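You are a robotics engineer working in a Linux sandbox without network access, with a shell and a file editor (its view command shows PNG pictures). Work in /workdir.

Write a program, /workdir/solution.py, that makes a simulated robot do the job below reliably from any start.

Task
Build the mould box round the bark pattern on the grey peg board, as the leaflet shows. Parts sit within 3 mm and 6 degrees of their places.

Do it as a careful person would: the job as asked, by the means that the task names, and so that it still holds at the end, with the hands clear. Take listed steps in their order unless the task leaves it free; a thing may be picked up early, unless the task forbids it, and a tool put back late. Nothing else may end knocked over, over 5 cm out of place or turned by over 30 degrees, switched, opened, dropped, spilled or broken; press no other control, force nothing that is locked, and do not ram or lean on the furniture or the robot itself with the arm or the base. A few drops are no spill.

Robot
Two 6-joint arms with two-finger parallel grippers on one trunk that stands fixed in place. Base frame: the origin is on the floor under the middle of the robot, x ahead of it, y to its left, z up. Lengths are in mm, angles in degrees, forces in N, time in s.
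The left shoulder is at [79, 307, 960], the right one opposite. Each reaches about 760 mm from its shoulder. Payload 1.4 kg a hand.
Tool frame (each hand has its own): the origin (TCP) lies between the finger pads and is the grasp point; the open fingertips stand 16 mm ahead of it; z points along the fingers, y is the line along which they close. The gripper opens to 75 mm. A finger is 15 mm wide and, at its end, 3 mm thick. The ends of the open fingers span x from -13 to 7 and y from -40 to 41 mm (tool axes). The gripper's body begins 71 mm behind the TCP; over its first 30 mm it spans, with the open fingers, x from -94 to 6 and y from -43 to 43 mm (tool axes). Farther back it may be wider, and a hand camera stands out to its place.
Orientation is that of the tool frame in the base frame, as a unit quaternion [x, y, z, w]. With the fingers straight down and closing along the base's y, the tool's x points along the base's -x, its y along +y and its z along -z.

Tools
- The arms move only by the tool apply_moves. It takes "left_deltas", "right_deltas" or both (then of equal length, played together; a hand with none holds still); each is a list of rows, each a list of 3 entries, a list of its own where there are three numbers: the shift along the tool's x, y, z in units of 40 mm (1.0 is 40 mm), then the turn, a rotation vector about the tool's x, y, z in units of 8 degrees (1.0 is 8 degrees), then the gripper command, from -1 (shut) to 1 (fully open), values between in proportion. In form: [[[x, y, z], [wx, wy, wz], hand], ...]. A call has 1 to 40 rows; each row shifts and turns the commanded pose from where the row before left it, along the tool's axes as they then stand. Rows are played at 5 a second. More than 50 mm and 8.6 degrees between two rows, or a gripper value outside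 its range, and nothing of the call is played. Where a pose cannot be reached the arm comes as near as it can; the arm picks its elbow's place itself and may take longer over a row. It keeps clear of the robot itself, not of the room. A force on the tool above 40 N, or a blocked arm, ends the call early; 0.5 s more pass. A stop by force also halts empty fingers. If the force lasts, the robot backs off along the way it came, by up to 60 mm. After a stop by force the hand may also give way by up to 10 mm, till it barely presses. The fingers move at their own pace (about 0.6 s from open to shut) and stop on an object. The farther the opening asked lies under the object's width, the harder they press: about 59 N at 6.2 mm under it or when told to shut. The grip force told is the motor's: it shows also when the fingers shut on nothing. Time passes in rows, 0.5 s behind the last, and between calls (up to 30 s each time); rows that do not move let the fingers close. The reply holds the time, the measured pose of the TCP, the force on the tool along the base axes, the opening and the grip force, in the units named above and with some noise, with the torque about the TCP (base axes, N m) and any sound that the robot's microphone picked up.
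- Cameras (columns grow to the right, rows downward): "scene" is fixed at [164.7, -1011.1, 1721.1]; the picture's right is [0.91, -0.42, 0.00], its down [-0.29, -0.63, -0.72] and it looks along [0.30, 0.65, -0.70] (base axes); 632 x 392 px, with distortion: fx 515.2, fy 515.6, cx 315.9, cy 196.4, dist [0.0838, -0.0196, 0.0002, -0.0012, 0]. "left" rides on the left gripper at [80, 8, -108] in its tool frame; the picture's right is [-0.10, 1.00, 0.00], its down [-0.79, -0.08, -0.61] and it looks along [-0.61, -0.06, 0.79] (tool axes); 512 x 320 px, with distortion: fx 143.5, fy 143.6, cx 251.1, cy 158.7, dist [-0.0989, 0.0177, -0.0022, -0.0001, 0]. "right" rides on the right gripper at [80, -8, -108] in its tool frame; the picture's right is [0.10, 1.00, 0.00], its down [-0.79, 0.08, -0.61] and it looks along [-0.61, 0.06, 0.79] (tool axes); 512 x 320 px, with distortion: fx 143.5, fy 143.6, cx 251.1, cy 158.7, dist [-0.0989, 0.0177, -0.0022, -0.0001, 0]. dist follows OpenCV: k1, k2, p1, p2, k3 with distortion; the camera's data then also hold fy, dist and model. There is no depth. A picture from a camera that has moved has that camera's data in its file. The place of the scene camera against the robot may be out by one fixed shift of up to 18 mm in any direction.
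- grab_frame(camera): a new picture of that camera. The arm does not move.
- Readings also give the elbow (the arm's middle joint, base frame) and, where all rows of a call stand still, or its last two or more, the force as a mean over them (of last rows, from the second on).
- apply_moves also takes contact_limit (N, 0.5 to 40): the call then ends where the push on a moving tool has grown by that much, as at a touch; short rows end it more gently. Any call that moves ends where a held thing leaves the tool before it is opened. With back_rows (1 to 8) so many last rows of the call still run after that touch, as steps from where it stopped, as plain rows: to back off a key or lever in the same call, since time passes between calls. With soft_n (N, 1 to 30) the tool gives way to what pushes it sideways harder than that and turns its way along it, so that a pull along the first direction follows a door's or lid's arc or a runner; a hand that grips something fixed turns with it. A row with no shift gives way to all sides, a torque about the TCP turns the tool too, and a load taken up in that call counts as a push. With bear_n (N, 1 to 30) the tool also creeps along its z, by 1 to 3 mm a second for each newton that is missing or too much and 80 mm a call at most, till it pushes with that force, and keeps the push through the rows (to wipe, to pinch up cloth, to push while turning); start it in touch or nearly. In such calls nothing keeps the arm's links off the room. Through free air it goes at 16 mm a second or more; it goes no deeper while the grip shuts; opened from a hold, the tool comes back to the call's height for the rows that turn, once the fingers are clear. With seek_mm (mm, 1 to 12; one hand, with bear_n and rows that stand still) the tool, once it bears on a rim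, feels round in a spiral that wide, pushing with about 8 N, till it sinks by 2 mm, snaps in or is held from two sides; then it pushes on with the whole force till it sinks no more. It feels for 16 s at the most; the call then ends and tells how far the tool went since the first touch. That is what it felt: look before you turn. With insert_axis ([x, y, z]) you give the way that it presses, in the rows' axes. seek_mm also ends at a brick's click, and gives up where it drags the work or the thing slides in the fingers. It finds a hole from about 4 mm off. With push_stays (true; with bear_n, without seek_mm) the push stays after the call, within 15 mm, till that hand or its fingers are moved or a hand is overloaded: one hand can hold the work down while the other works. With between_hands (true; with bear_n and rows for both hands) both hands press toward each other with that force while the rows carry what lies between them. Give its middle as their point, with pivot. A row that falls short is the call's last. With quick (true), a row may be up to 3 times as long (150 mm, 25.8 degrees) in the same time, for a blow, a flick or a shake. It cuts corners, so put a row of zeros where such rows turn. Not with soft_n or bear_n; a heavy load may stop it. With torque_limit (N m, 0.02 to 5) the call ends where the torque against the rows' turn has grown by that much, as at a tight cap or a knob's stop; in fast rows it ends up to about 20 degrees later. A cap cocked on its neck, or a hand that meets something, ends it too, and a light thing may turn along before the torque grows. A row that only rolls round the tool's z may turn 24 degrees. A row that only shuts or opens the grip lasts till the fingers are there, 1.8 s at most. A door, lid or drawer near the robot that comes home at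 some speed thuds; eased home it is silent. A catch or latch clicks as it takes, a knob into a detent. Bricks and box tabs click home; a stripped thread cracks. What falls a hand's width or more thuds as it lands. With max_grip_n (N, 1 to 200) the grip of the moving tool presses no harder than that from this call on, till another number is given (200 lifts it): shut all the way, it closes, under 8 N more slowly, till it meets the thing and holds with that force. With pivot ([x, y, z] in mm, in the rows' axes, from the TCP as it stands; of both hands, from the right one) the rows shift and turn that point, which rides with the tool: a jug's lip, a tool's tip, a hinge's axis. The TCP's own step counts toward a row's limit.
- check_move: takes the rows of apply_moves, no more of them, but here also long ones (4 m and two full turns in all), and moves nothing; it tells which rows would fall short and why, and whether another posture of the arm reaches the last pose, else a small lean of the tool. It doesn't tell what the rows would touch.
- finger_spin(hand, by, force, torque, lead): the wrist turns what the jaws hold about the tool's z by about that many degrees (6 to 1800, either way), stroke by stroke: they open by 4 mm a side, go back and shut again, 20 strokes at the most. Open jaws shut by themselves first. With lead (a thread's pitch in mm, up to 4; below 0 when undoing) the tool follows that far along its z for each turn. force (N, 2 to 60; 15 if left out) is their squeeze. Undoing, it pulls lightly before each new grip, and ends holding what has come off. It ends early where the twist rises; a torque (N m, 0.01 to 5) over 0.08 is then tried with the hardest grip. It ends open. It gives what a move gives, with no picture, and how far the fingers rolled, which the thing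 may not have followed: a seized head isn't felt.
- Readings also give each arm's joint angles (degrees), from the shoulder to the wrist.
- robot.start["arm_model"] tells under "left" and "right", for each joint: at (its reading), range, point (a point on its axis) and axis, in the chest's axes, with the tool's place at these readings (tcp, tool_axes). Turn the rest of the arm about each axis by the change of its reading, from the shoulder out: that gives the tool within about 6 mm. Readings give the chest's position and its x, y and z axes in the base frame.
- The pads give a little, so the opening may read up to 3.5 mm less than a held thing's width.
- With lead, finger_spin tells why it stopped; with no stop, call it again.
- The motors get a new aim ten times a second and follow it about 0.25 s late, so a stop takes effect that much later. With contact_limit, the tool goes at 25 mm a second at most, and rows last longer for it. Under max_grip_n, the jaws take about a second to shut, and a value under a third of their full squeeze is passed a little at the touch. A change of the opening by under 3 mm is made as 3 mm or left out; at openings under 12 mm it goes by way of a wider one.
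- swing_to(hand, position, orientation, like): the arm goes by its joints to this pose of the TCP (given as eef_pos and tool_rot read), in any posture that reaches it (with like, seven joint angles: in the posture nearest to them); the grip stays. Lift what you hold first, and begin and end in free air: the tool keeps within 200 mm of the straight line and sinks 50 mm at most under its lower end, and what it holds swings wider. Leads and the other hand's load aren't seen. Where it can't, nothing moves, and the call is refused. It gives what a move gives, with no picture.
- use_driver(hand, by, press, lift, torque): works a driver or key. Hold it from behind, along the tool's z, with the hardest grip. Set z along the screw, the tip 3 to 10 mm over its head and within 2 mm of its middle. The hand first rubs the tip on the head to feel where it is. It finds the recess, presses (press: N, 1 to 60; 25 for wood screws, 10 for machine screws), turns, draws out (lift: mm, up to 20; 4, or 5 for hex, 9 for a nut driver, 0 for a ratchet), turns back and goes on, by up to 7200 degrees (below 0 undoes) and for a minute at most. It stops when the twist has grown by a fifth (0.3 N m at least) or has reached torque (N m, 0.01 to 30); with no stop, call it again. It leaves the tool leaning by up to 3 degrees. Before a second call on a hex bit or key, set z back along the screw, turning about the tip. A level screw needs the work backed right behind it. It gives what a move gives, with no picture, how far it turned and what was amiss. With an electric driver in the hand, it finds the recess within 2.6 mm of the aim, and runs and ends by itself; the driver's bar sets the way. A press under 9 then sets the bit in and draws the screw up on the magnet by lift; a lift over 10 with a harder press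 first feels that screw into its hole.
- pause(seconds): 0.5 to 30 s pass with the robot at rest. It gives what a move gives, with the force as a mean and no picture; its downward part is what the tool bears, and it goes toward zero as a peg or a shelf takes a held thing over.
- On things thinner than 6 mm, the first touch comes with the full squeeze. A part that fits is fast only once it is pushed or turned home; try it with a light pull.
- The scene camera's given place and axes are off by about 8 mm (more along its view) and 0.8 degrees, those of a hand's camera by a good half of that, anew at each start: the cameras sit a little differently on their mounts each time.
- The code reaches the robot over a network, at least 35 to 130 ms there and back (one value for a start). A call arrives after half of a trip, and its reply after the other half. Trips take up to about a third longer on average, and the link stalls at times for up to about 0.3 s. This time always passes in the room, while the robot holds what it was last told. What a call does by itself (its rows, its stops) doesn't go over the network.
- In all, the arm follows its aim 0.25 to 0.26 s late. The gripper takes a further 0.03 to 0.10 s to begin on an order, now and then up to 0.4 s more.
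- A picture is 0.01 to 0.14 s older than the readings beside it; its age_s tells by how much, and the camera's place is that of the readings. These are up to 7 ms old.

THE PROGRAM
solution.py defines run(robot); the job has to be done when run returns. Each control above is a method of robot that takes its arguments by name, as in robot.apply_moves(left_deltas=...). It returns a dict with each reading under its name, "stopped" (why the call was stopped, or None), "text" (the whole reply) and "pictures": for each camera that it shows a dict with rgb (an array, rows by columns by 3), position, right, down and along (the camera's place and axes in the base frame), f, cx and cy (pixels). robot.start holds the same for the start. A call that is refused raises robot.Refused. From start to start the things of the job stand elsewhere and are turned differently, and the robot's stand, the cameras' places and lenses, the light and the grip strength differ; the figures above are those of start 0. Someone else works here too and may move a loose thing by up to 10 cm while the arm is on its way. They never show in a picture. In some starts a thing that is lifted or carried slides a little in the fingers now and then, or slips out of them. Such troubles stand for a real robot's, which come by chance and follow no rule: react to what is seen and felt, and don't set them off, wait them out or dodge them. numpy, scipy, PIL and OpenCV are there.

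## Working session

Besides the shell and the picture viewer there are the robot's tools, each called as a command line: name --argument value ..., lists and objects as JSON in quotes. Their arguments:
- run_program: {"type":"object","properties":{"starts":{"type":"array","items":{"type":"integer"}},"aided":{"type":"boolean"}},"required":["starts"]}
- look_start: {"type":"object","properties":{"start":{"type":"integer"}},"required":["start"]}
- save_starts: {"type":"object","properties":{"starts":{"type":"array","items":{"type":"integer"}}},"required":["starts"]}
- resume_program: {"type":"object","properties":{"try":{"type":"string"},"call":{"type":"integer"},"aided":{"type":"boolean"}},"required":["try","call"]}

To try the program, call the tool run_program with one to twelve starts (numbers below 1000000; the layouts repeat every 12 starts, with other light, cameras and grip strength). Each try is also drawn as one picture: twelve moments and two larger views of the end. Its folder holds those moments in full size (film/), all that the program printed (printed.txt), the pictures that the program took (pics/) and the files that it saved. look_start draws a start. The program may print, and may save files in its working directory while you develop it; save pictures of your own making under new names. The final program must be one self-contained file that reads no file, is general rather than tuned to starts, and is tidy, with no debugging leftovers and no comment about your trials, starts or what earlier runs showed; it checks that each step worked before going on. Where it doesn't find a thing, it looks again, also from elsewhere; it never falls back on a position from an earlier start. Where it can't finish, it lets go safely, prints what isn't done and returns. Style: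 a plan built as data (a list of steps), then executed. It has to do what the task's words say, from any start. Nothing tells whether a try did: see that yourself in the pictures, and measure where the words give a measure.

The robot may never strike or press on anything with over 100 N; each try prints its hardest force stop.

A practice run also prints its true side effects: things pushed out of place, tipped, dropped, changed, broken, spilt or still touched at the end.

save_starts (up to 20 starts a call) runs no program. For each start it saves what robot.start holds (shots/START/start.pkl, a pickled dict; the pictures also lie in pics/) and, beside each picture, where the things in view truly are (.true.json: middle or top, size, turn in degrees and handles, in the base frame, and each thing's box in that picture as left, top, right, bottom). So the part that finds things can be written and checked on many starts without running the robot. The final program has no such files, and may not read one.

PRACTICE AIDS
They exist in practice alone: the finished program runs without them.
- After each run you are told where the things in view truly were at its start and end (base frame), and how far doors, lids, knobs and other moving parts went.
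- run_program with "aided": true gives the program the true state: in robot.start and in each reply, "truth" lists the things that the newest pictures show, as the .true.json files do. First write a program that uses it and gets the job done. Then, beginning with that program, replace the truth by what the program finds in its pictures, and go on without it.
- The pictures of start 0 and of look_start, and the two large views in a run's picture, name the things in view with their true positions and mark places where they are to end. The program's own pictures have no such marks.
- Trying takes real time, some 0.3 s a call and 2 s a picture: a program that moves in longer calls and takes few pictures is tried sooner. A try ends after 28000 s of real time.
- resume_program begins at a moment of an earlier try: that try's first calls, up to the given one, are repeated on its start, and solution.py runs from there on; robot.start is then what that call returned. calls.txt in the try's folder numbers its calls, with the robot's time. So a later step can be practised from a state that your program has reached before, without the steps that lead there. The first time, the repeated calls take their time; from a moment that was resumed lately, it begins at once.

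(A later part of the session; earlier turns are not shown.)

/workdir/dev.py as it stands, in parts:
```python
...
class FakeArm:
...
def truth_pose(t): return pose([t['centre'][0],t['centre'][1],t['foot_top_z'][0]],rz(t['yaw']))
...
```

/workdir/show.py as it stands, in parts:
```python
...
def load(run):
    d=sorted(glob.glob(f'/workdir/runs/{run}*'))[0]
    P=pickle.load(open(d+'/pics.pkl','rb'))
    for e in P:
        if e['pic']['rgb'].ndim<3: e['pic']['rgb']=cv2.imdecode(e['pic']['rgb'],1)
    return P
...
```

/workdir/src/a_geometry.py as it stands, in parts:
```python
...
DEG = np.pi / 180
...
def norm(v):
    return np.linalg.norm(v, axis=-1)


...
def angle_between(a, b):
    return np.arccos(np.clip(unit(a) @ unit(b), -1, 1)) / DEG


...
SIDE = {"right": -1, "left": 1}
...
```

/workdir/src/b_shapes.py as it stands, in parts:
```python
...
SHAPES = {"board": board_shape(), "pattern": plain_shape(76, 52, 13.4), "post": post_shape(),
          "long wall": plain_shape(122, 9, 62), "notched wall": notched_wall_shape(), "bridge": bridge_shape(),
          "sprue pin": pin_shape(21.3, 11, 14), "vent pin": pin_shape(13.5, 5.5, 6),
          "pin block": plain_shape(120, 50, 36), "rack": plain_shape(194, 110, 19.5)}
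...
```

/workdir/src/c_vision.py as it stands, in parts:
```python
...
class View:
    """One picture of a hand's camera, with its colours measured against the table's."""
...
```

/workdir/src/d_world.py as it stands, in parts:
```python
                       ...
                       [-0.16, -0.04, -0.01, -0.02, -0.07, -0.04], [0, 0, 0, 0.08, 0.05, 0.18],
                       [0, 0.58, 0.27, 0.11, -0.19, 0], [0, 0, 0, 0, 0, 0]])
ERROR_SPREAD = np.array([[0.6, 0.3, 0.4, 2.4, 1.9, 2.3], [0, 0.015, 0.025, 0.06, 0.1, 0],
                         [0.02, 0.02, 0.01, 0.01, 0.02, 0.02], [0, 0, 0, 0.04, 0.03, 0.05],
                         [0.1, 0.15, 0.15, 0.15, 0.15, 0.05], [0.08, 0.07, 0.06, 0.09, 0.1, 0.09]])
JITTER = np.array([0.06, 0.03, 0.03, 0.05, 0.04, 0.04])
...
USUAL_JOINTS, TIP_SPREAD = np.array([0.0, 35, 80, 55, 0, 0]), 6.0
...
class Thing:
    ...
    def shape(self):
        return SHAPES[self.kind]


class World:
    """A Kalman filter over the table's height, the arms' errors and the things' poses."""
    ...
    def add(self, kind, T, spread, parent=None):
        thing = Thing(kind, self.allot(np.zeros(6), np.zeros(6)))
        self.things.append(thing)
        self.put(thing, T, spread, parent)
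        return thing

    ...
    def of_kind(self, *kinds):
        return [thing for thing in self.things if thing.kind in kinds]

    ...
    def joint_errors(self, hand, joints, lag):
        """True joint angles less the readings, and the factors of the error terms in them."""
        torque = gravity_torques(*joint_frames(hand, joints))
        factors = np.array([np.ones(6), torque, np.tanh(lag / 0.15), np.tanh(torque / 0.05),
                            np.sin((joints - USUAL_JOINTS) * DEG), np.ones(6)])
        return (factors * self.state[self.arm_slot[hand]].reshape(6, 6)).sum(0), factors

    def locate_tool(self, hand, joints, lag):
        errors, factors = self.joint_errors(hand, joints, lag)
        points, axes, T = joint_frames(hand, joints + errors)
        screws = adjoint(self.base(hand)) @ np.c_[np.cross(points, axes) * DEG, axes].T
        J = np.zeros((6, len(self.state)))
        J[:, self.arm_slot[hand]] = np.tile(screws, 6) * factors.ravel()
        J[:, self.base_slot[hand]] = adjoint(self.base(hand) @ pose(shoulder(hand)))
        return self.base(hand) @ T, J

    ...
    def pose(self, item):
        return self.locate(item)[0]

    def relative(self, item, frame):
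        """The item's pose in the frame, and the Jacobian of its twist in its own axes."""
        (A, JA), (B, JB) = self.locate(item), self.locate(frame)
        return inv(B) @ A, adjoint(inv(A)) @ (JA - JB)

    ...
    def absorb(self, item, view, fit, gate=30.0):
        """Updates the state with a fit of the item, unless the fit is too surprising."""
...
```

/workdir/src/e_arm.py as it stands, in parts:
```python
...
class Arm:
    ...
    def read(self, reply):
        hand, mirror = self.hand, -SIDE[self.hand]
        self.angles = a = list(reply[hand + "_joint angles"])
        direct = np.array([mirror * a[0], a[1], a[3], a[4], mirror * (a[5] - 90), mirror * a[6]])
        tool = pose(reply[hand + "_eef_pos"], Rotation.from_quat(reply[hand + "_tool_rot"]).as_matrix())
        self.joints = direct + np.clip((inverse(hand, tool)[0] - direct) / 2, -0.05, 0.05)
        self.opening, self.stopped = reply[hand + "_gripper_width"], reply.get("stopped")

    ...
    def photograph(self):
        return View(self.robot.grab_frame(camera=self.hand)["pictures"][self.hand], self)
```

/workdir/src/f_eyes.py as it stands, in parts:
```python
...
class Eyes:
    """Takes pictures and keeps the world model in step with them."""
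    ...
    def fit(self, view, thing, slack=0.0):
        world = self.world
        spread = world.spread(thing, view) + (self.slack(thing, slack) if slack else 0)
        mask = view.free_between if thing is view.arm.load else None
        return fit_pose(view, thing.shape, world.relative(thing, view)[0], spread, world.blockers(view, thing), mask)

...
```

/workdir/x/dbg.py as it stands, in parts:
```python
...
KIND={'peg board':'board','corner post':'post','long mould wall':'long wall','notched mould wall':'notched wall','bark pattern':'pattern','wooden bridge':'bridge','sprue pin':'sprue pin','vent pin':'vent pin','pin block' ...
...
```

```bash
cd /workdir && cut -c1-200 runs/013_start10/debug.txt | grep -v "^\[[0-9]* [0-9]*s\]   pic [0-9] " | sed 's/right //; s/  */ /g' | head -150
```

```text
[39 55s] pic 10 left board0:0.88 
[42 58s] pic 11 left board0:0.74 
[45 62s] pic 12 left 
[48 66s] pic 13 left 
[48 66s] PICK pattern9 [381.1 18.7 738.5] pitch 15 tcp [-4.1 0. 23.5] cost 1.7 -> [ 406. -167.2 760.2] seat
[53 76s] pic 14 board0:0.75 
[55 77s] pic 15 board0:0.74 
[58 81s] settled [ 0.4 -0.1 -3. ] rot [ 0.1 -0.2 0.3]
[59 83s] hold 51.5 [-0.6 0. -2.9 -0. 0.1 -0. ]
[61 85s] pic 16 board0:0.71 pattern9:0.58 inhand [-0.3 -0.1 -3.1 0. -0.1 -0.1]
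[61 85s] rel est [-183.8 -1.3 43.2] true [-182. -1.7 42. ] tilt 1 yaw 120.4 121
[65 90s] pic 17 board0:0.78 pattern9:0.73 inhand [-0.2 -0.1 -3.1 0.1 -0. -0.2]
[65 90s] rel est [ 1.7 -0.4 105.8] true [ 2. -0.3 105. ] tilt 1 yaw -179.7 -180
[67 93s] pic 18 board0:0.79 longW7:0.61/s9 pattern9:0.72 inhand [-0.2 -0. -3.2 0.1 -0. -0.1]
[67 93s] rel est [ 0.2 -0.9 46.2] true [ 0.9 -1.1 45. ] tilt 1 yaw 179.7 -180
[68 94s] settled [-0.3 -0.2 -1.2] rot [-0. -0.1 0.2]
[69 96s] pressed [ 1. -0.1 10.2] lag [ 0.2 1.8 1. -2.1 0.3 -0.4] F [-1.5, -1.6, 7.2] open 51.5
[70 96s] pic 19 board0:0.73 pattern9:0.70 inhand [-0.2 0. -3.1 0.1 -0.5 -0.1]
[70 96s] rel est [-0.6 0.5 31.5] true [ 0.1 1. 31. ] tilt 0 yaw 179.8 -180
[74 101s] pic 20 board0:0.75 
[74 101s] PICK post1 [ 261.4 -196.1 738.7] pitch 15 tcp [ 0. 0. 50.] cost 0.5 -> [ 366.4 -243.4 759.9] seat
[78 109s] pic 21 board0:0.83 
[80 111s] pic 22 board0:0.81 
[82 114s] settled [ 0.3 -0.7 -0.6] rot [-0.1 0. 0.2]
[83 116s] hold 29.7 [-0.9 0. -1.1 0. -0.2 -0. ]
[85 118s] pic 23 board0:0.82 post1:0.59 inhand [-1.4 0.3 -1.1 0.2 0.3 -0.2]
[85 118s] rel est [ 7.8 -149.2 69.7] true [ 8.4 -148.6 68. ] tilt 1 yaw 129.5 129
[89 123s] pic 24 board0:0.83 longW7:0.62/s9 post4:0.62/s9 post1:0.59 inhand [-1.4 0.2 -1. 0.3 0.5 -0.1]
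[89 123s] rel est [ 69.8 -51.4 126.9] true [ 70.5 -51.3 126. ] tilt 0 yaw 89.8 90
[91 125s] pic 25 board0:0.82 post1:0.65 inhand [-1.5 0.2 -0.9 0.2 0.6 0.1]
[91 125s] rel est [ 71.8 -52. 81.1] true [ 72.4 -52.6 81. ] tilt 0 yaw 89.4 90
[93 128s] settled [-0.1 0.3 0.2] rot [-0.1 -0.5 -0.2]
[94 130s] pressed [-0. 0. 9.5] lag [ 0.2 2. 0.9 -2.4 0.4 0.3] F [-1.9, 0.5, 10.5] open 29.5
[95 130s] pic 26 board0:0.79 post1:0.56 inhand [-1.3 0.2 -1.4 0.3 0.1 -0. ]
[95 130s] rel est [ 70.6 -49.6 55.5] true [ 70.7 -50.3 55. ] tilt 1 yaw 90.2 90
[99 135s] pic 27 board0:0.78 
[99 135s] PICK post2 [ 405.2 -493.5 737.7] pitch 15 tcp [ 0. 0. 50.] cost 0.7 -> [445.6 -90.7 759.2] seat
[103 143s] pic 28 board0:0.77 *post4:0.25 
[105 145s] pic 29 board0:0.62 *post3:0.32 *post4:0.29 
[108 150s] settled [-0. -0.1 -1.8] rot [-0.3 -0.2 0.1]
[109 151s] hold 29.5 [-0.5 -0. -2.2 -0. 0.4 -0. ]
[111 153s] pic 30 board0:0.70 *post4:0.28 post2:0.61 inhand [-1.1 0.2 -1.9 0.1 1.7 -0.3]
[111 153s] rel est [320. -49.3 66. ] true [319.3 -48.9 66. ] tilt 1 yaw 136.6 137
[115 162s] pic 31 board0:0.77 post2:0.66 inhand [-1.3 0.2 -1.7 0.3 1.5 -0.3]
[115 162s] rel est [-67. 46.8 141.1] true [-66.1 46.7 141. ] tilt 1 yaw -90.5 -90
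[117 165s] pic 32 board0:0.80 post2:0.57 inhand [-1.3 0.2 -1.6 0.3 1.5 -0.3]
[117 165s] rel est [-70. 48.8 83.4] true [-68.8 49.1 83. ] tilt 1 yaw -90.0 -90
[122 171s] settled [-0.1 0.3 0.1] rot [ 0.3 0.2 -0.2]
[123 173s] pressed [ 0.4 0.7 10.1] lag [-0.3 1.5 0.6 -1.5 -0.5 -0.3] F [-2.2, -0.5, 5.2] open 29.5
[124 173s] pic 33 board0:0.73 post2:0.55 inhand [-1.2 0.1 -1.8 0.3 2. -0.3]
[124 173s] rel est [-70.8 50. 55.3] true [-69.7 50.2 55. ] tilt 1 yaw -89.8 -90
[128 178s] pic 34 board0:0.77 
[128 178s] PICK post4 [ 563.5 -317.4 737.6] pitch 15 tcp [ 0. 0. 50.] cost 0.7 -> [ 346.8 -105.3 759.2] seat
[132 188s] pic 35 board0:0.84 post4:0.66/s9 
[134 190s] pic 36 board0:0.88 
[139 196s] settled [-0.6 -0.5 0.2] rot [-0.3 0.2 0.1]
[140 198s] hold 29.5 [-0.3 -0. 0.5 0. -0.4 0. ]
[142 200s] pic 37 board0:0.89 post4:0.62 inhand [-1.3 0. 1.8 0.4 0.8 -0. ]
[142 200s] rel est [162.4 116.7 63.5] true [161.8 116.6 63. ] tilt 1 yaw -133.9 -134
[146 209s] pic 38 board0:0.87 post4:0.69 inhand [-1.5 -0. 2. 0.5 0.7 0.2]
[146 209s] rel est [-69.4 -51.4 141.4] true [-68.8 -50.9 140. ] tilt 1 yaw -0.2 0
[148 212s] pic 39 board0:0.83 post4:0.54 inhand [-1.5 -0.1 2.1 0.5 0.7 0.4]
[148 212s] rel est [-68.7 -53.2 79.4] true [-68. -53. 78.] tilt 1 yaw -0.2 0
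[153 217s] settled [ 0.4 0. -0. ] rot [ 0.5 0.1 -0.1]
[154 220s] pressed [-0.1 0.2 29.3] lag [-0.3 4.4 2.1 -5.7 -0.7 -0.7] F [-3.1, -2.3, 20.5] open 29.5
[155 220s] pic 40 board0:0.59 *rack14:0.51 longW7:0.70/s3 notchedW8:0.75/s3 sprue11:0.85/s3 post2:0.55/s3 post4:0.55 inhand [-1.5 -0.1 2.3 0.5 0.8 0.6]
[155 220s] rel est [-71.6 -48.4 75.5] true [-69.3 -47.8 77. ] tilt 2 yaw -0.2 0
[158 223s] pic 41 board0:0.90 post4:0.56 inhand [-1.6 -0.1 2.3 0.6 0.8 0.7]
[158 223s] rel est [-71.2 -50.6 84.6] true [-69.6 -49.8 84. ] tilt 1 yaw 0.1 1
[165 230s] settled [ 0.4 0.6 -0.6] rot [ 0.3 0.1 -0.2]
[166 233s] pressed [ 1.1 1.4 30.7] lag [-0.3 4.2 2.6 -5.9 -0.7 -0.4] F [-0.9, -0.5, 19.9] open 29.5
[167 233s] pic 42 board0:0.83 post4:0.55 inhand [-1.7 -0.1 2.3 0.5 0.6 0.7]
[167 233s] rel est [-70.9 -48.9 76.5] true [-69.5 -48.8 77. ] tilt 1 yaw -0.6 0
[170 235s] pic 43 board0:0.89 post4:0.56 inhand [-1.6 -0.1 2.3 0.6 0.7 0.7]
[170 235s] rel est [-68. -52.2 82.4] true [-66.8 -51.2 82. ] tilt 1 yaw 0.2 1
[175 241s] settled [-0.3 -0.1 -0.4] rot [ 0.1 -0. -0. ]
[176 243s] pressed [ 0.9 1.8 31.1] lag [ 0.1 4.5 2.4 -6.2 -0.4 -0.3] F [-1.4, -0.9, 21.6] open 29.5
[177 243s] pic 44 board0:0.85 post4:0.55 inhand [-1.6 -0.1 2.2 0.6 0.7 0.7]
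[177 243s] rel est [-69.9 -48.1 76.8] true [-68.3 -48. 77. ] tilt 1 yaw -0.8 0
[180 245s] pic 45 board0:0.82 post4:0.54 inhand [-1.6 -0.1 2.3 0.6 0.7 0.8]
[180 245s] rel est [-67.1 -53.1 81.4] true [-65.9 -52.3 81. ] tilt 0 yaw 0.0 1
[184 250s] settled [ 0.3 0. -1.3] rot [ 0. 0.2 -0.4]
[185 252s] pressed [ 0.1 -0.4 10.1] lag [-0.1 1.6 1. -2.8 -0.3 0.4] F [-1.5, -0.3, 7.8] open 29.5
[186 252s] pic 46 board0:0.91 post4:0.51 inhand [-1.6 -0.1 2.2 0.7 0.8 0.8]
[186 252s] rel est [-70.6 -50.2 55.3] true [-69.6 -49.8 55. ] tilt 1 yaw -0.1 1
[190 257s] pic 47 board0:0.91 
[190 257s] PICK post3 [ 554.6 -187.1 737.6] pitch 20 tcp [ 0. 0. 50.] cost 0.7 -> [ 465.3 -229.8 759.2] seat
[194 267s] pic 48 board0:0.78 
[196 269s] pic 49 board0:0.80 
[197 271s] settled [-0.2 0.5 -0.9] rot [-0.1 -0.3 -0.2]
[198 272s] hold 29.5 [-1.4 -0. -1.4 0. 0.2 -0. ]
[200 274s] pic 50 board0:0.87 post3:0.61 inhand [-2.5 0.1 -0.3 0.1 1.2 -0.2]
[200 274s] rel est [ 41.1 141.7 62.7] true [ 41.1 141.7 62. ] tilt 1 yaw 139.2 139
[204 280s] pic 51 board0:0.84 post3:0.64 inhand [-2.6 0. -0.3 0. 1.2 -0. ]
[204 280s] rel est [ 68.8 49.8 145.4] true [ 68.5 48.9 144. ] tilt 1 yaw 179.6 -180
[206 282s] pic 52 board0:0.86 post3:0.60 inhand [-2.5 0. -0.5 0.1 1.2 -0.1]
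[206 282s] rel est [70.5 47.7 79.6] true [71.3 47.5 79. ] tilt 0 yaw -179.8 -180
[210 287s] settled [-0.5 -0. 0.6] rot [-0. -0.3 0.1]
[211 290s] pressed [ 0.6 -0.1 10. ] lag [-0.1 2.1 0.7 -2.4 -0.2 -0.3] F [-3.6, 0.9, 7.7] open 29.5
[212 290s] pic 53 board0:0.88 post3:0.53 inhand [-2.5 0.1 -0.3 0.3 1.8 -0.2]
[212 290s] rel est [70.4 50.6 55.5] true [70.6 49.7 55. ] tilt 1 yaw -179.8 -180
[216 295s] pic 54 board0:0.86 
[216 295s] PICK notchedW8 [510.3 -3.4 743.6] pitch 25 tcp [ 0. 0. 45.] cost 0.9 -> [ 415.9 -236.3 758.8] seat
[220 301s] pic 55 board0:0.84 longW7:0.83/s3 
[222 303s] pic 56 board0:0.84 
[229 311s] settled [ 0.2 -0.2 -3.6] rot [-0.1 0.2 0. ]
[230 313s] hold 8.1 [-0.7 -0. -3.6 0. -0.3 -0. ]
[232 315s] pic 57 board0:0.84 notchedW8:0.62 inhand [-1.7 -0.1 -3.1 0.5 -1.4 0.4]
[232 315s] rel est [-147.9 126.3 74.3] true [-147.9 125.8 73. ] tilt 0 yaw 77.7 78
[236 320s] pic 58 board0:0.72 notchedW8:0.68 inhand [-1.7 -0.3 -3.1 0.4 -1.6 0.5]
[236 320s] rel est [ 70.3 -2.1 141. ] true [ 70.4 -1.8 139. ] tilt 2 yaw 90.1 91
[238 322s] pic 59 board0:0.75 notchedW8:0.63 post3:0.70/s9 inhand [-1.7 -0.3 -3.2 0.4 -1.8 0.6]
[238 322s] rel est [ 70.1 -3.4 120.6] true [ 70.3 -2.8 119. ] tilt 2 yaw 89.9 91
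[239 323s] settled [ 0.2 0.3 -2.4] rot [-0.1 0.3 0. ]
[240 328s] pressed [ 1.2 0.1 10.9] lag [ 0.2 2.3 0.7 -1.8 0.2 -0.2] F [-3.6, -1.9, 10.7] open 8.1
[241 328s] pic 60 board0:0.70 inhand [-1.7 -0.3 -3.2 0.4 -1.8 0.6]
[241 328s] rel est [70.7 1.8 54.6] true [70. 2.3 54. ] tilt 1 yaw 90.0 91
[245 333s] pic 61 board0:0.70 post3:0.53/s9 
[245 333s] PICK notchedW6 left [517.3 97.8 743.5] pitch 30 tcp [ 0. 0. 45.] cost 1.7 -> [395.9 -97.7 759. ] seat
[251 341s] pic 62 left board0:0.92 
[253 344s] pic 63 left board0:0.91 
[260 353s] settled [0.6 0.1 1.3] rot [ 0.1 -0.3 -0.1]
[261 354s] hold 8.1 [ 0.8 0. 0.9 0. 0.3 -0. ]
[263 356s] pic 64 left board0:0.90 notchedW6:0.85 inhand [ 0.5 -0. 1.3 -0.2 0.6 -0.1]
[263 356s] rel est [-245.5 145.9 70.3] true [-245.4 143.6 69. ] tilt 1 yaw 77.9 78
[267 361s] pic 65 left board0:0.79 notchedW6:0.81 post2:0.57/s3 inhand [ 0.4 -0.1 1.4 -0.1 0.7 0. ]
[267 361s] rel est [-68.7 -1.9 141.8] true [-68. -2.6 140. ] tilt 0 yaw 89.6 90
[269 363s] pic 66 left board0:0.81 notchedW6:0.75 inhand [ 0.4 -0.1 1.5 -0.1 0.6 0.1]
[269 363s] rel est [-69. 0.1 128.3] true [-67.7 -0.6 127. ] tilt 0 yaw 90.0 90
[276 371s] settled [-1.1 1.4 -0.7] rot [-0.1 0.4 -0. ]
[277 375s] pressed [-0. 0. 10.3] lag [-0.2 1. 1.9 -2.5 -0.3 -0.3] F [3.7, -4.7, 4.9] open 8.1
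[278 375s] pic 67 left board0:0.70 inhand [ 0.4 -0.1 1.5 -0.1 0.7 0.1]
[278 375s] rel est [-70.3 0.3 53.6] true [-69.7 -0.3 53. ] tilt 0 yaw 90.0 90
[282 380s] pic 68 left board0:0.75 
[282 380s] PICK longW7 [514. 47.4 743.4] pitch 30 tcp [ 0. 0. 47.] cost 1.9 -> [ 455.6 -159.9 758.5] seat
[288 394s] pic 69 board0:0.86 
[290 395s] pic 70 board0:0.83 post2:0.58/s3 
[294 401s] settled [ 0.4 -0.4 -2.7] rot [ 0.3 -0. 0. ]
[295 402s] hold 8.3 [ 0.7 -0. -1.3 0. 0.4 0. ]
[297 404s] pic 71 board0:0.83 longW7:0.71 inhand [ 0.6 -0.1 -0.6 0.4 0.3 0.2]
[297 404s] rel est [-196.2 136.6 70.9] true [-196.2 134.6 70. ] tilt 0 yaw 77.5 78
[301 411s] pic 72 board0:0.81 longW7:0.67 inhand [ 0.6 0. -0.6 0.5 0.2 0.2]
[301 411s] rel est [ -1. 50.1 138.2] true [ 0. 50.5 138. ] tilt 1 yaw -179.9 -179
[303 413s] pic 73 board0:0.75 longW7:0.71 inhand [ 0.6 0.1 -0.6 0.4 0.2 0.3]
[303 413s] rel est [ 0.3 51.5 125.3] true [ 2.3 52.2 124. ] tilt 1 yaw -180.0 -179
[304 414s] settled [-0.4 -0.3 -1.3] rot [-0.2 -0.1 0.2]
[305 419s] pressed [ 0.2 1.6 10. ] lag [ 0.2 1.5 0.8 -1.7 0.8 -0. ] F [-0.2, -1.1, 5.8] open 8.3
[306 419s] pic 74 board0:0.85 inhand [ 0.6 0.1 -0.6 0.4 0.2 0.3]
[306 419s] rel est [-1.2 50.3 53.3] true [ 0. 50.5 53. ] tilt 0 yaw 179.7 -180
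[310 423s] pic 75 board0:0.81 
```

View /workdir/runs/013_start10/film.png

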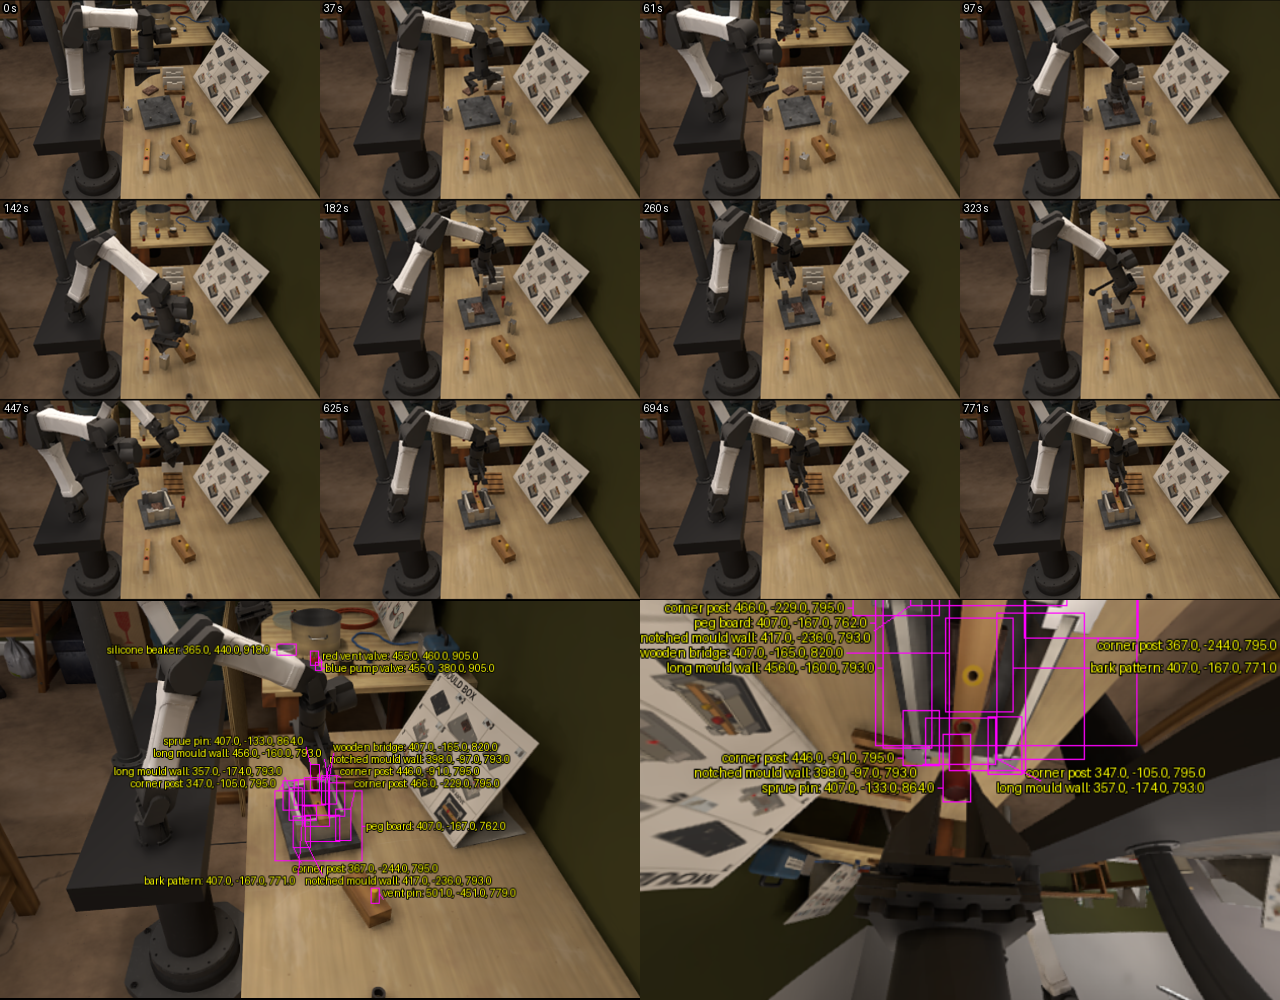

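```bash
cd /workdir && cut -c1-220 runs/013_start10/debug.txt | sed 's/right //; s/  */ /g' | awk '/PICK longW5/{p=1} p' | head -78; tail -13 runs/013_start10/debug.txt
```

```text
[310 423s] PICK longW5 left [520.8 148. 743.7] pitch 35 tcp [ 0. 0. 47.] cost 2.0 -> [ 356.7 -174.7 758.8] seat
[316 435s] pic 76 left board0:0.91 *post2:0.34 
[318 437s] pic 77 left board0:0.86 
[323 443s] settled [ 0.3 -0.5 0.3] rot [-0.2 -0.6 0.2]
[324 445s] hold 8.3 [ 0.4 -0. 0. 0. 0.6 0. ]
[326 447s] pic 78 left board0:0.88 longW5:0.81 inhand [-1.1 -0.3 -0.4 0.3 -0.5 0. ]
[326 447s] rel est [-295.5 156.1 71.3] true [-295.4 154.6 69. ] tilt 1 yaw 77.4 78
[330 452s] pic 79 left board0:0.85 longW5:0.64 post1:0.56/s3 inhand [-1. -0.1 0.1 0.2 -0.2 0.1]
[330 452s] rel est [ 3.2 -51. 145.8] true [ 3.1 -49.9 144. ] tilt 1 yaw 0.1 1
[332 454s] pic 80 left board0:0.91 longW5:0.62 post1:0.61/s3 post4:0.57/s3 inhand [-1.1 -0.1 0.5 0.1 -0.1 0.2]
[332 454s] rel est [ 0.3 -52.3 124.1] true [ -0.2 -51.5 123. ] tilt 2 yaw 0.1 1
[339 462s] settled [ 1.3 -0.2 1.2] rot [ 0. -0.8 -0.2]
[340 467s] pressed [ 17.4 -28.6 70.6] lag [-0.4 5.7 2.2 2.7 -1.5 0.3] F [-2.0, 4.4, 14.1] open 8.3
[341 467s] pic 81 left board0:0.92 longW5:0.56 post1:0.57/s3 inhand [-1.3 -0.1 0.9 0. 0.5 0.2]
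[341 467s] rel est [ 35.5 -36.6 117.1] true [ 34.4 -35.1 116. ] tilt 10 yaw -0.4 0
[344 471s] pic 82 left board0:0.91 longW5:0.60 inhand [-1.3 0.1 0.8 0. 0.5 0.2]
[344 471s] rel est [ -4.3 -49.9 122.2] true [ -5. -49.8 121. ] tilt 2 yaw 0.1 0
[351 478s] settled [-0.6 1.7 -0.9] rot [ 0.6 0.1 -0.3]
[352 483s] pressed [ 0.4 -1.7 11. ] lag [-0.3 1.4 0.8 -2.2 -0.6 -0.1] F [3.0, -2.2, 3.8] open 8.3
[353 483s] pic 83 left inhand [-1.3 0.1 0.8 0. 0.5 0.2]
[353 483s] rel est [ 2.1 -50.1 54. ] true [ 1.1 -49.6 53. ] tilt 0 yaw -0.3 0
[357 488s] pic 84 left board0:0.93 pattern9:0.57/s9 
[357 488s] PICK longW5 [ 357.5 -176.6 760.6] pitch 15 tcp [ 0. 0. 47.] cost 0.7 -> [ 356.7 -174.3 758.2] seat
[363 501s] pic 85 board0:0.90 
[365 502s] pic 86 board0:0.86 
[370 509s] settled [-0.5 -0.6 -0.7] rot [-0.3 0.2 0.4]
[371 510s] hold 8.3 [-0.6 0. -0.8 -0. -0.3 -0. ]
[373 512s] pic 87 board0:0.90 longW5:0.75 inhand [-0.5 -0.2 0.1 0.1 -0.6 0.3]
[373 512s] rel est [ 2.2 -50. 90.6] true [ 2.1 -49.8 88. ] tilt 0 yaw -0.3 0
[377 516s] pic 88 board0:0.54 longW5:0.71 inhand [-1.1 -0.2 0.6 0.3 -1.1 0.4]
[377 516s] rel est [ 0.6 -49.6 143.3] true [ 1.1 -49.6 141. ] tilt 0 yaw -0.2 0
[379 517s] pic 89 board0:0.74 longW5:0.80 inhand [-1.1 -0.3 0.9 0.3 -1.1 0.4]
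[379 517s] rel est [ -1.3 -50.8 125.4] true [ -1. -50.3 123. ] tilt 1 yaw -0.1 1
[383 522s] settled [0.1 0.2 0.3] rot [ 0.5 -0.3 -0.1]
[384 527s] pressed [-0.3 -0.6 11.3] lag [ 0.2 2.1 1.1 -2.6 0.3 0.1] F [0.7, -0.8, 10.2] open 8.3
[385 527s] pic 90 board0:0.92 longW5:0.62 inhand [-1.2 -0.2 0.7 0.3 -1.2 0.3]
[385 527s] rel est [ 0.3 -50.2 55.1] true [ 0.1 -49.5 53. ] tilt 0 yaw 0.2 1
[389 531s] pic 91 board0:0.88 
[389 531s] PICK longW5 [ 354.5 -174.4 760.1] pitch 15 tcp [ 0. 0. 47.] cost 0.7 -> [ 356.7 -174.2 758.4] seat
[393 535s] pic 92 board0:0.89 
[395 537s] pic 93 board0:0.69 
[399 542s] settled [ 0.5 0.4 -0.7] rot [ 0.3 -0.4 -0.2]
[400 543s] hold 8.3 [ 0.5 -0. -0.9 -0. 0.5 -0. ]
[402 545s] pic 94 board0:0.69 longW5:0.75 inhand [ 0.8 0.1 -0.4 0.9 0. 0.4]
[402 545s] rel est [ -0.7 -50.3 88.9] true [ 0.1 -49.5 88. ] tilt 1 yaw -0.2 0
[406 549s] pic 95 board0:0.88 longW5:0.80 inhand [ 0.7 0.1 -0.1 1. -0.1 0.4]
[406 549s] rel est [ -0.4 -49.9 143.8] true [ 0.1 -49.5 143. ] tilt 0 yaw 0.0 1
[408 550s] pic 96 board0:0.54 longW5:0.72 inhand [ 0.7 0. 0.1 1. -0. 0.4]
[408 550s] rel est [ -0.7 -49. 124.3] true [ 0.3 -48.5 124. ] tilt 0 yaw 0.1 1
[409 551s] settled [ 0.1 0.1 -0.5] rot [ 0. 0.1 -0.1]
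[410 556s] pressed [-0.4 -0.5 9.6] lag [-0.2 1.7 1. -2.4 -0.2 0.1] F [1.8, 1.3, 7.9] open 8.3
[411 556s] pic 97 board0:0.93 longW5:0.61 inhand [ 0.7 0. 0.1 0.9 -0.1 0.4]
[411 556s] rel est [ 0.2 -50.2 53. ] true [ 1.1 -49.6 53. ] tilt 0 yaw -0.0 0
[415 560s] pic 98 board0:0.91 
[415 560s] PICK bridge10 [ 338. -439.1 737.2] pitch 15 tcp [ 2.6 0. 22.7] cost 1.5 -> [ 406.1 -167.4 806.3] seat
[420 574s] pic 99 
[422 576s] pic 100 
[423 578s] settled [-0.4 0.4 0.5] rot [0.1 0. 0. ]
[424 580s] hold 22.9 [ 0.2 0. 0.4 -0. -0. 0. ]
[426 582s] pic 101 bridge10:0.72 inhand [ 0.1 -0. 0.1 -0. -0.1 0.1]
[426 582s] rel est [ 260.1 -105.6 47.2] true [ 260. -104.2 46. ] tilt 0 yaw 166.1 166
[431 594s] pic 102 board0:0.90 bridge10:0.72 inhand [ 0.1 -0.1 0.1 -0.1 -0.1 0.1]
[431 594s] rel est [ 1.7 0.3 121.2] true [ 2.1 0.7 119. ] tilt 0 yaw -0.6 0
[433 596s] pic 103 board0:0.88 bridge10:0.74 pattern9:0.67/s9 inhand [ 0.1 -0.1 0.1 -0.1 -0. 0.1]
[433 596s] rel est [-0.5 -0.2 98.7] true [-1. 0.1 97. ] tilt 0 yaw 0.2 0
[434 597s] settled [ 0.2 0.4 -0.9] rot [-0. -0.1 -0.4]
[435 599s] pressed [ 0.9 -0.3 10.8] lag [ 0.2 1.4 1.5 -2.5 0.4 0.5] F [2.8, 1.2, 8.2] open 22.9
[436 599s] pic 104 board0:0.87 bridge10:0.73 pattern9:0.54/s3 inhand [ 0.1 -0.1 0. -0.1 0. 0.1]
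[436 599s] rel est [ 0.1 0.8 81.4] true [ 0.1 1. 80. ] tilt 0 yaw -0.1 0
[440 604s] pic 105 board0:0.85 
[440 604s] PICK sprue11 [ 537. -135.3 735.7] pitch 20 tcp [ 0.7 2.6 68.5] cost 1.3 -> [ 403. -145.5 775.3] seat
[443 610s] pic 106 board0:0.90 
[445 612s] pic 107 board0:0.90 
[447 615s] settled [-0.2 0.1 0.8] rot [ 0.1 0.2 -0.2]
[448 617s] hold 20.5 [-1.2 0. -0.7 -0. -0.4 0. ]
[450 619s] pic 108 board0:0.91 sprue11:0.73 inhand [-1.8 0.1 -1.4 0. 1.5 -0. ]
[450 619s] rel est [-13.8 132.3 67.3] true [-14.6 133.3 67. ] tilt 1 yaw -160.9 -159
[454 625s] pic 109 board0:0.91 sprue11:0.74 inhand [-1.8 0.1 -1.3 0. 1.6 -0. ]
[563 768s]   pic 129 right board0:0.51 *rack14:0.27 *bridge10:0.73 longW7:0.80/s3 notchedW6:0.69/s3 *pattern9:0.14 post2:0.53/s3 post4:0.60/s3 sprue11:0.62 inhand [-1.8  0.1 -1.2  0.3  2.  -0.1]
[563 768s]       rel est [-25.4   1.8 117.8] true [-33.7   4.7 123. ] tilt 3 yaw -76.2 -75
[564 770s]   on board post1 [ 78.4 -51.8  21.8] yaw 92.9 tilt 0.6
[564 770s]   on board post2 [-56.3  45.5  22.2] yaw -90.9 tilt 0.3
[564 770s]   on board post3 [77.8 48.  22.7] yaw 178.9 tilt 0.3
[564 770s]   on board post4 [-57.8 -51.6  22.5] yaw -1.3 tilt 0.5
[564 770s]   on board longW5 [  9.7 -52.   22.8] yaw -0.1 tilt 0.4
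[564 770s]   on board notchedW6 [-56.9  -2.6  22.5] yaw 89.4 tilt 0.2
[564 770s]   on board longW7 [13.6 45.2 23. ] yaw -179.9 tilt 0.2
[564 770s]   on board notchedW8 [68.2 -3.1 23.4] yaw 90.3 tilt 0.2
[564 770s]   on board pattern9 [ 8.  37.3 23.6] yaw 179.4 tilt 0.7
[564 770s]   on board bridge10 [ 6.1 -0.9 72.3] yaw -0.5 tilt 0.1
[564 770s] table 736.5
```

```bash
cd /workdir && cut -c1-260 runs/013_start10/debug.txt | sed 's/right //; s/  */ /g' | awk '/pic 109/{p=1} p' | head -24; python3 show.py 013 109 110 111 112 60 74 83 84
```

```text
[454 625s] pic 109 board0:0.91 sprue11:0.74 inhand [-1.8 0.1 -1.3 0. 1.6 -0. ]
[454 625s] rel est [-18.5 -5.9 147.3] true [-18.9 -5.4 147. ] tilt 2 yaw -75.4 -74
[456 627s] pic 110 board0:0.80 sprue11:0.68 inhand [-1.8 0.1 -1.2 0. 1.9 -0. ]
[456 627s] rel est [-23.5 -1.1 130. ] true [-24.3 -0.6 129. ] tilt 2 yaw -74.8 -73
[463 634s] settled [-0.1 -0.1 1.4] rot [ 0. -0.7 -0.2]
[464 639s] pressed [-0.1 0.4 53.3] lag [ 0.5 6.5 4.3 -8.3 1.4 -0.9] F [-1.9, -3.4, 28.0] open 20.5
[465 639s] pic 111 board0:0.49 *rack14:0.29 *bridge10:0.74 longW7:0.80/s3 notchedW6:0.68/s3 *pattern9:0.11 post1:0.62/s3 *post2:0.17 *post3:0.16 *post4:0.26 sprue11:0.71 inhand [-1.7 0.1 -1.1 0.1 1.7 -0. ]
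[465 639s] rel est [-24.4 -0.7 116.7] true [-25. 1.5 123. ] tilt 4 yaw -76.2 -75
[468 642s] pic 112 board0:0.76 longW7:0.88/s3 notchedW6:0.74/s3 pattern9:0.62/s9 sprue11:0.69 inhand [-1.7 0.1 -1.1 0.1 1.9 -0. ]
[468 642s] rel est [-20.5 2.5 129.6] true [-21.8 3.1 129. ] tilt 2 yaw -75.1 -74
[471 646s] settled [0.2 0.4 2.4] rot [ 0.3 -0.1 -0.2]
[472 650s] pressed [-1. 1.9 54.3] lag [ 0.3 6.9 3.7 -7.7 0.1 -1. ] F [-3.3, -4.4, 28.9] open 20.5
[473 650s] pic 113 board0:0.49 *rack14:0.22 *bridge10:0.77 longW7:0.86/s3 notchedW6:0.69/s3 post2:0.52/s3 *post3:0.18 *post4:0.33 sprue11:0.71 inhand [-1.7 0.2 -1.1 0.2 1.6 -0. ]
[473 650s] rel est [-24.9 -0. 118. ] true [-25. 1.5 123. ] tilt 4 yaw -75.7 -74
[476 653s] pic 114 board0:0.74 longW7:0.89/s3 notchedW6:0.72/s3 post2:0.62/s3 sprue11:0.68 inhand [-1.8 0.1 -1.2 0.1 2.3 -0. ]
[476 653s] rel est [-19.1 -2. 126.6] true [-20.4 -1.2 126. ] tilt 2 yaw -74.9 -74
[477 654s] settled [-0.4 0.1 -0.2] rot [-0.1 0.2 -0.1]
[478 658s] pressed [ 0.7 1. 12.8] lag [-0.3 1.7 1.6 -2.7 -0.4 -0.1] F [1.7, 0.3, 10.6] open 20.5
[479 658s] pic 115 sprue11:0.73 inhand [-1.3 0.1 -1.7 0.2 1.7 -0. ]
[479 658s] rel est [-21.4 1.3 76.3] true [-22.9 2.2 76. ] tilt 3 yaw -74.8 -74
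[482 662s] pic 116 board0:0.83 sprue11:0.69 inhand [-1.5 0.1 -1.7 0.1 2.4 0. ]
[482 662s] rel est [-21. -0.6 130.4] true [-23.3 -0.8 130. ] tilt 2 yaw -75.2 -74
[489 670s] settled [1. 0.4 1.3] rot [ 0.8 0.5 -0.4]
[490 674s] pressed [ 1.6 -1. 53.9] lag [ 0.6 6.9 4.1 -7.8 1.2 -1.2] F [-3.0, -4.7, 29.9] open 20.5
```

View /workdir/v/a.png

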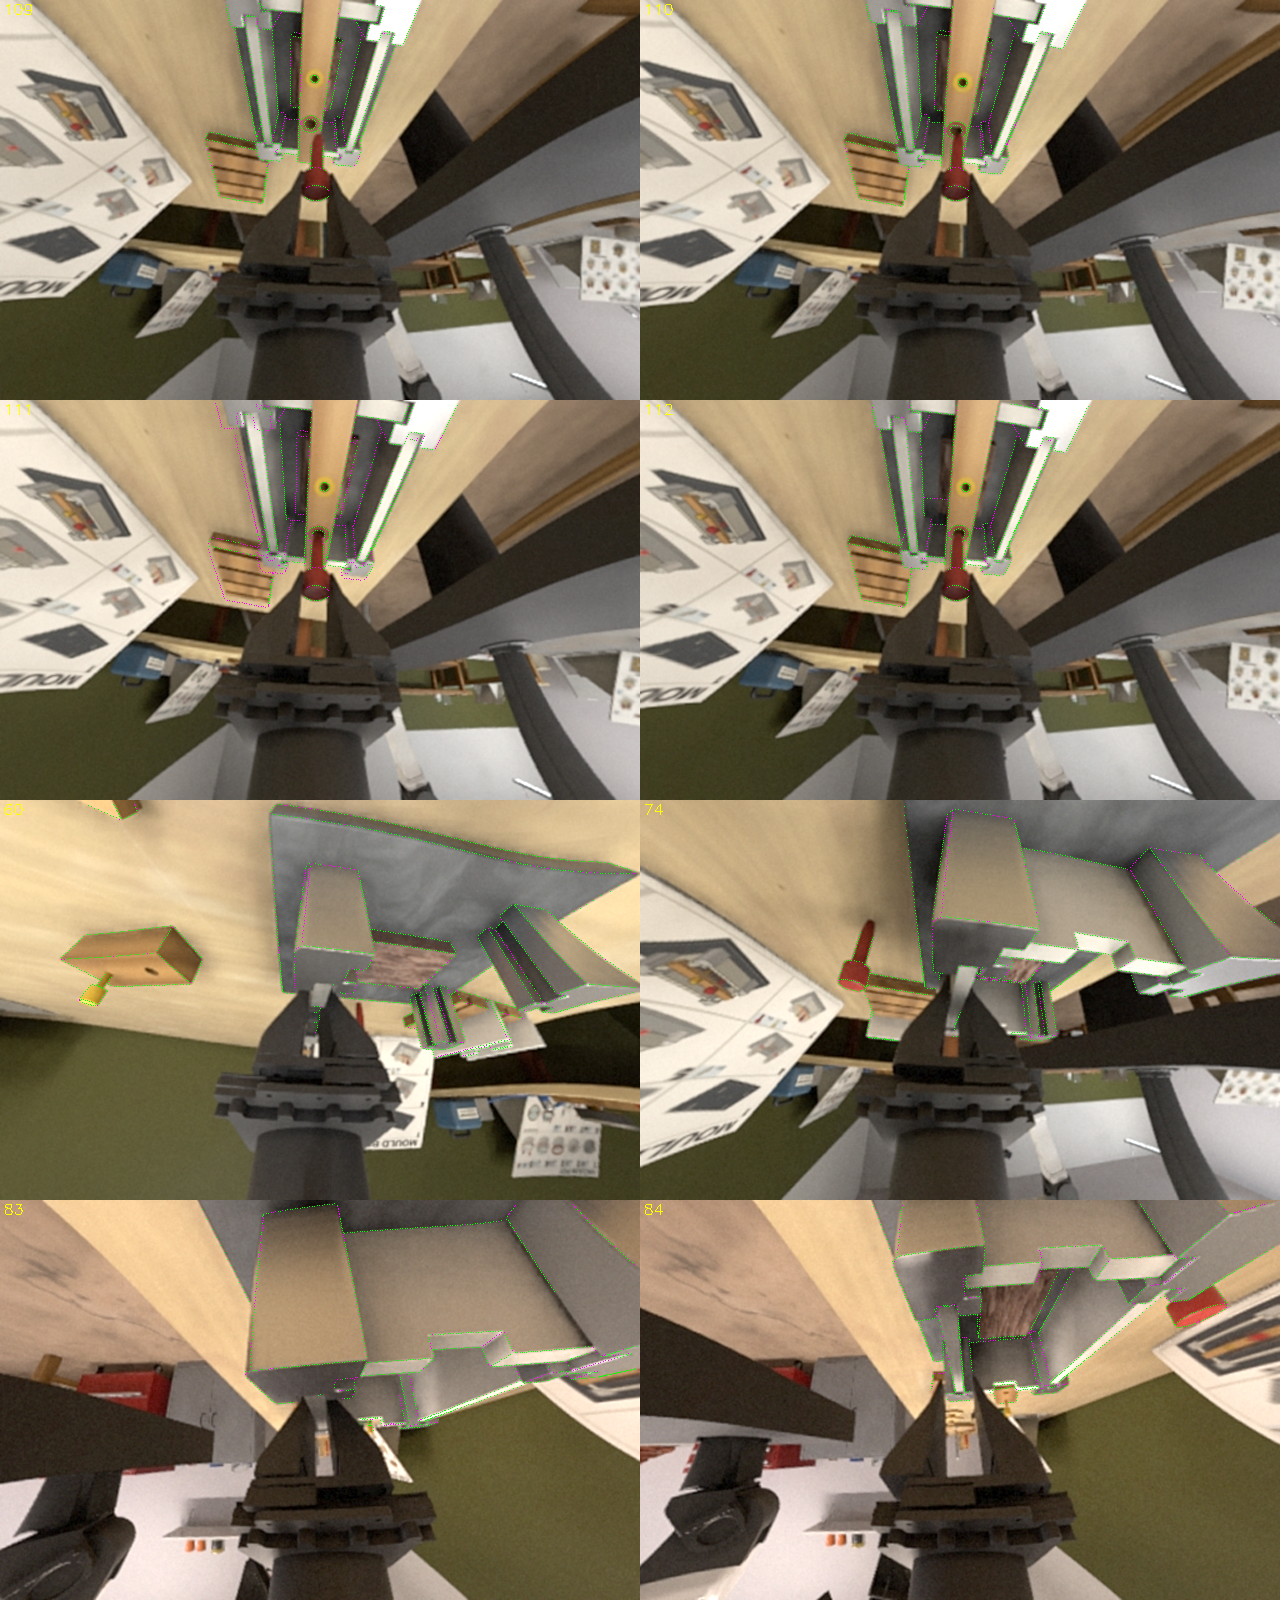

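```bash
cd /workdir && python3 - <<'EOF'
s=open('src/d_world.py').read()
s=s.replace('''                       [0, 0.58, 0.27, 0.11, -0.19, 0], [0, 0, 0, 0, 0, 0]])''','''                       [0, 0.58, 0.27, 0.11, -0.19, 0], [0, 0, 0, 0, 0, 0], [0, 0, 0, 0, 0, 0]])''')
s=s.replace('''[0.1, 0.15, 0.15, 0.15, 0.15, 0.05], [0.08''','''[0.1, 0.15, 0.15, 0.15, 0.15, 0.05], [0.1, 0.1, 0.1, 0.1, 0.1, 0.1], [0.08''')
s=s.replace("np.sin((joints - USUAL_JOINTS) * DEG), np.ones(6)])","np.sin((joints - USUAL_JOINTS) * DEG), lag, np.ones(6)])").replace("reshape(6, 6)","reshape(-1, 6)").replace("np.tile(screws, 6)","np.tile(screws, len(factors))")
open('src/d_world.py','w').write(s)
EOF
cat > cal5.py <<'EOF'
from show import *
P=load(sys.argv[1]);w=World();eyes=Eyes(w);arms={h:FakeArm(h) for h in SIDE}
for a in arms.values(): a.load=None
REC=[];TT=[]
for i,e in enumerate(P):
    a=arms[e['h']];a.joints,a.lag,a.opening=e['joints'],e['lag'],e['opening'];a.photograph=lambda:View(e['pic'],a)
    a.load=e['load'] and object();v=eyes.photograph(a);a.load=None;cur=[]
    for t in e['truth']:
        k=KIND.get(t['name'])
        if not k: continue
        T=truth_pose(t)
        if k==e['load'] and norm(T[:2,3]-w.pose(v.arm)[:2,3])<45 or t['tilt']>0: continue
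        o=[x for x in w.of_kind(k) if norm(x.true[:3,3]-T[:3,3])<1.8 and angle_between(x.true[:3,0],T[:3,0])<1.5]
        if not o: o=[w.add(k,T,[.5,.5,.2,.1,.1,.5])];o[0].true=T;TT.append(t)
        cur.append(o[0])
    for t in w.things: t.lost=t not in cur
    bl=[(T,SHAPES[k].boxes) for k,T,_ in e['world'] if k==e['load'] and norm(T[:3,3])<230][:0];got=[]
    for t in sorted(cur,key=lambda t:-norm(t.shape.high-t.shape.low)):
        if norm(w.relative(t,v)[0][:3,3])>450: continue
        f=eyes.fit(v,t)
        if f and f.support>0.55 and len(f.points)>30 and w.absorb(t,v,f,60): got.append((w.things.index(t),f.pose,f.information,f.gradient))
    REC.append((a.hand,a.joints,a.lag,got,None))
    if abs(a.lag).max()>2: print(i,a.hand,a.lag,len(got),w.state[w.arm_slot[a.hand]].reshape(-1,6)[5].round(3))
np.set_printoptions(precision=3)
for h in SIDE: print(h);print(w.state[w.arm_slot[h]].reshape(-1,6));print(np.sqrt(np.diag(w.cover))[w.arm_slot[h]].reshape(-1,6)[5])
EOF
time python3 cal5.py 013
```

```text
19 right [ 0.16  1.76  0.96 -2.13  0.3  -0.39] 4 [-0.04 -0.03 -0.01 -0.02 -0.03  0.04]
26 right [ 0.16  2.03  0.85 -2.35  0.38  0.31] 7 [ 0.02 -0.05  0.02 -0.    0.04  0.03]
40 right [-0.3   4.39  2.14 -5.74 -0.67 -0.75] 8 [ 0.04 -0.09 -0.01 -0.01  0.01  0.03]
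42 right [-0.29  4.18  2.64 -5.9  -0.7  -0.38] 8 [ 0.04 -0.09  0.   -0.03  0.01  0.04]
44 right [ 0.1   4.46  2.44 -6.15 -0.42 -0.3 ] 8 [ 0.05 -0.08  0.   -0.03 -0.    0.02]
46 right [-0.1   1.65  0.98 -2.81 -0.31  0.39] 7 [ 0.05 -0.08  0.   -0.03 -0.01  0.02]
53 right [-0.13  2.08  0.71 -2.37 -0.16 -0.31] 9 [ 0.03 -0.08  0.   -0.03  0.01  0.01]
60 right [ 0.25  2.27  0.75 -1.8   0.22 -0.24] 8 [ 0.03 -0.07 -0.01 -0.04  0.03  0.03]
67 left [-0.18  0.96  1.95 -2.47 -0.32 -0.31] 9 [-0.03  0.08  0.01  0.01  0.05  0.07]
71 right [ 0.13 -0.67 -2.19  1.18  0.28 -0.05] 4 [ 0.03 -0.07 -0.01 -0.04  0.02  0.03]
81 left [-0.37  5.73  2.2   2.7  -1.46  0.31] 6 [-0.04 -0.02 -0.04 -0.01 -0.11  0.05]
83 left [-0.31  1.39  0.81 -2.16 -0.6  -0.13] 4 [-0.02 -0.02 -0.05 -0.02 -0.14  0.06]
90 right [ 0.17  2.07  1.13 -2.61  0.31  0.11] 8 [ 0.04 -0.07 -0.01 -0.04  0.08  0.04]
97 right [-0.18  1.73  1.04 -2.37 -0.24  0.14] 7 [ 0.04 -0.07 -0.01 -0.04  0.08  0.04]
104 right [ 0.23  1.43  1.5  -2.47  0.45  0.45] 8 [ 0.04 -0.07 -0.01 -0.04  0.07  0.04]
111 right [ 0.54  6.48  4.32 -8.3   1.41 -0.85] 2 [ 0.08 -0.08 -0.02 -0.05  0.01  0.03]
113 right [ 0.28  6.93  3.69 -7.74  0.09 -1.04] 9 [ 0.07 -0.09 -0.03 -0.05  0.01  0.01]
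115 right [-0.32  1.69  1.65 -2.7  -0.41 -0.12] 8 [ 0.07 -0.1  -0.04 -0.05  0.02  0.01]
117 right [ 0.56  6.86  4.1  -7.78  1.21 -1.23] 8 [ 0.04 -0.1  -0.06 -0.06 -0.01 -0.01]
119 right [ 0.76  6.96  3.78 -7.93  0.85 -1.03] 8 [ 0.03 -0.11 -0.08 -0.07 -0.01 -0.01]
121 right [ 0.41  6.87  3.92 -8.47  0.63 -1.57] 1 [ 0.03 -0.11 -0.08 -0.07 -0.01 -0.01]
122 right [ 0.67  2.08  1.28 -2.31 -0.01 -1.07] 10 [ 0.03 -0.11 -0.08 -0.07 -0.01 -0.01]
123 right [  0.88   8.39   5.26 -10.87   1.38  -2.07] 8 [ 0.02 -0.12 -0.07 -0.06 -0.03 -0.03]
124 right [ 0.94  2.52  1.03 -1.96  0.37 -1.03] 8 [ 0.01 -0.12 -0.08 -0.07 -0.05 -0.03]
125 right [ 0.54  9.17  4.64 -9.91  1.26 -2.61] 6 [ 0.   -0.12 -0.08 -0.06 -0.05 -0.02]
126 right [ 1.12  2.24  0.87 -2.23  0.56 -0.79] 10 [-0.01 -0.13 -0.08 -0.06 -0.06 -0.02]
127 right [  0.92   8.91   5.08 -10.88   0.82  -1.99] 11 [-0.01 -0.13 -0.08 -0.06 -0.06 -0.03]
128 right [ 0.94  1.6   1.78 -2.64  0.75 -0.96] 9 [-0.01 -0.13 -0.08 -0.06 -0.05 -0.03]
129 right [ 0.77  9.26  4.88 -9.91  0.76 -2.13] 8 [-0.01 -0.13 -0.07 -0.06 -0.05 -0.03]
right
[[ 0.206  1.164 -0.346  0.564  1.212  1.136]
 [ 0.    -0.017  0.051  0.275  0.051  0.   ]
 [-0.162  0.068  0.034 -0.007 -0.031 -0.019]
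 [ 0.     0.     0.     0.088  0.043  0.183]
 [ 0.022  0.692  0.305  0.251 -0.223  0.009]
 [-0.013 -0.132 -0.074 -0.058 -0.05  -0.029]
 [-0.081  0.005 -0.028 -0.032  0.067 -0.055]]
[0.04  0.004 0.009 0.005 0.028 0.023]
left
[[-0.145  0.939 -0.916 -5.148 -1.396 -1.864]
 [ 0.    -0.003  0.077  0.267  0.031  0.   ]
 [-0.162  0.     0.001 -0.022 -0.047 -0.046]
 [ 0.     0.     0.     0.059  0.037  0.189]
 [ 0.058  0.609  0.241  0.152 -0.099 -0.056]
 [-0.016 -0.02  -0.047 -0.018 -0.119  0.071]
 [-0.181  0.002 -0.026 -0.003  0.032 -0.159]]
[0.065 0.009 0.017 0.014 0.044 0.06 ]
real	0m32.950s
user	1m1.387s
sys	0m0.441s
```

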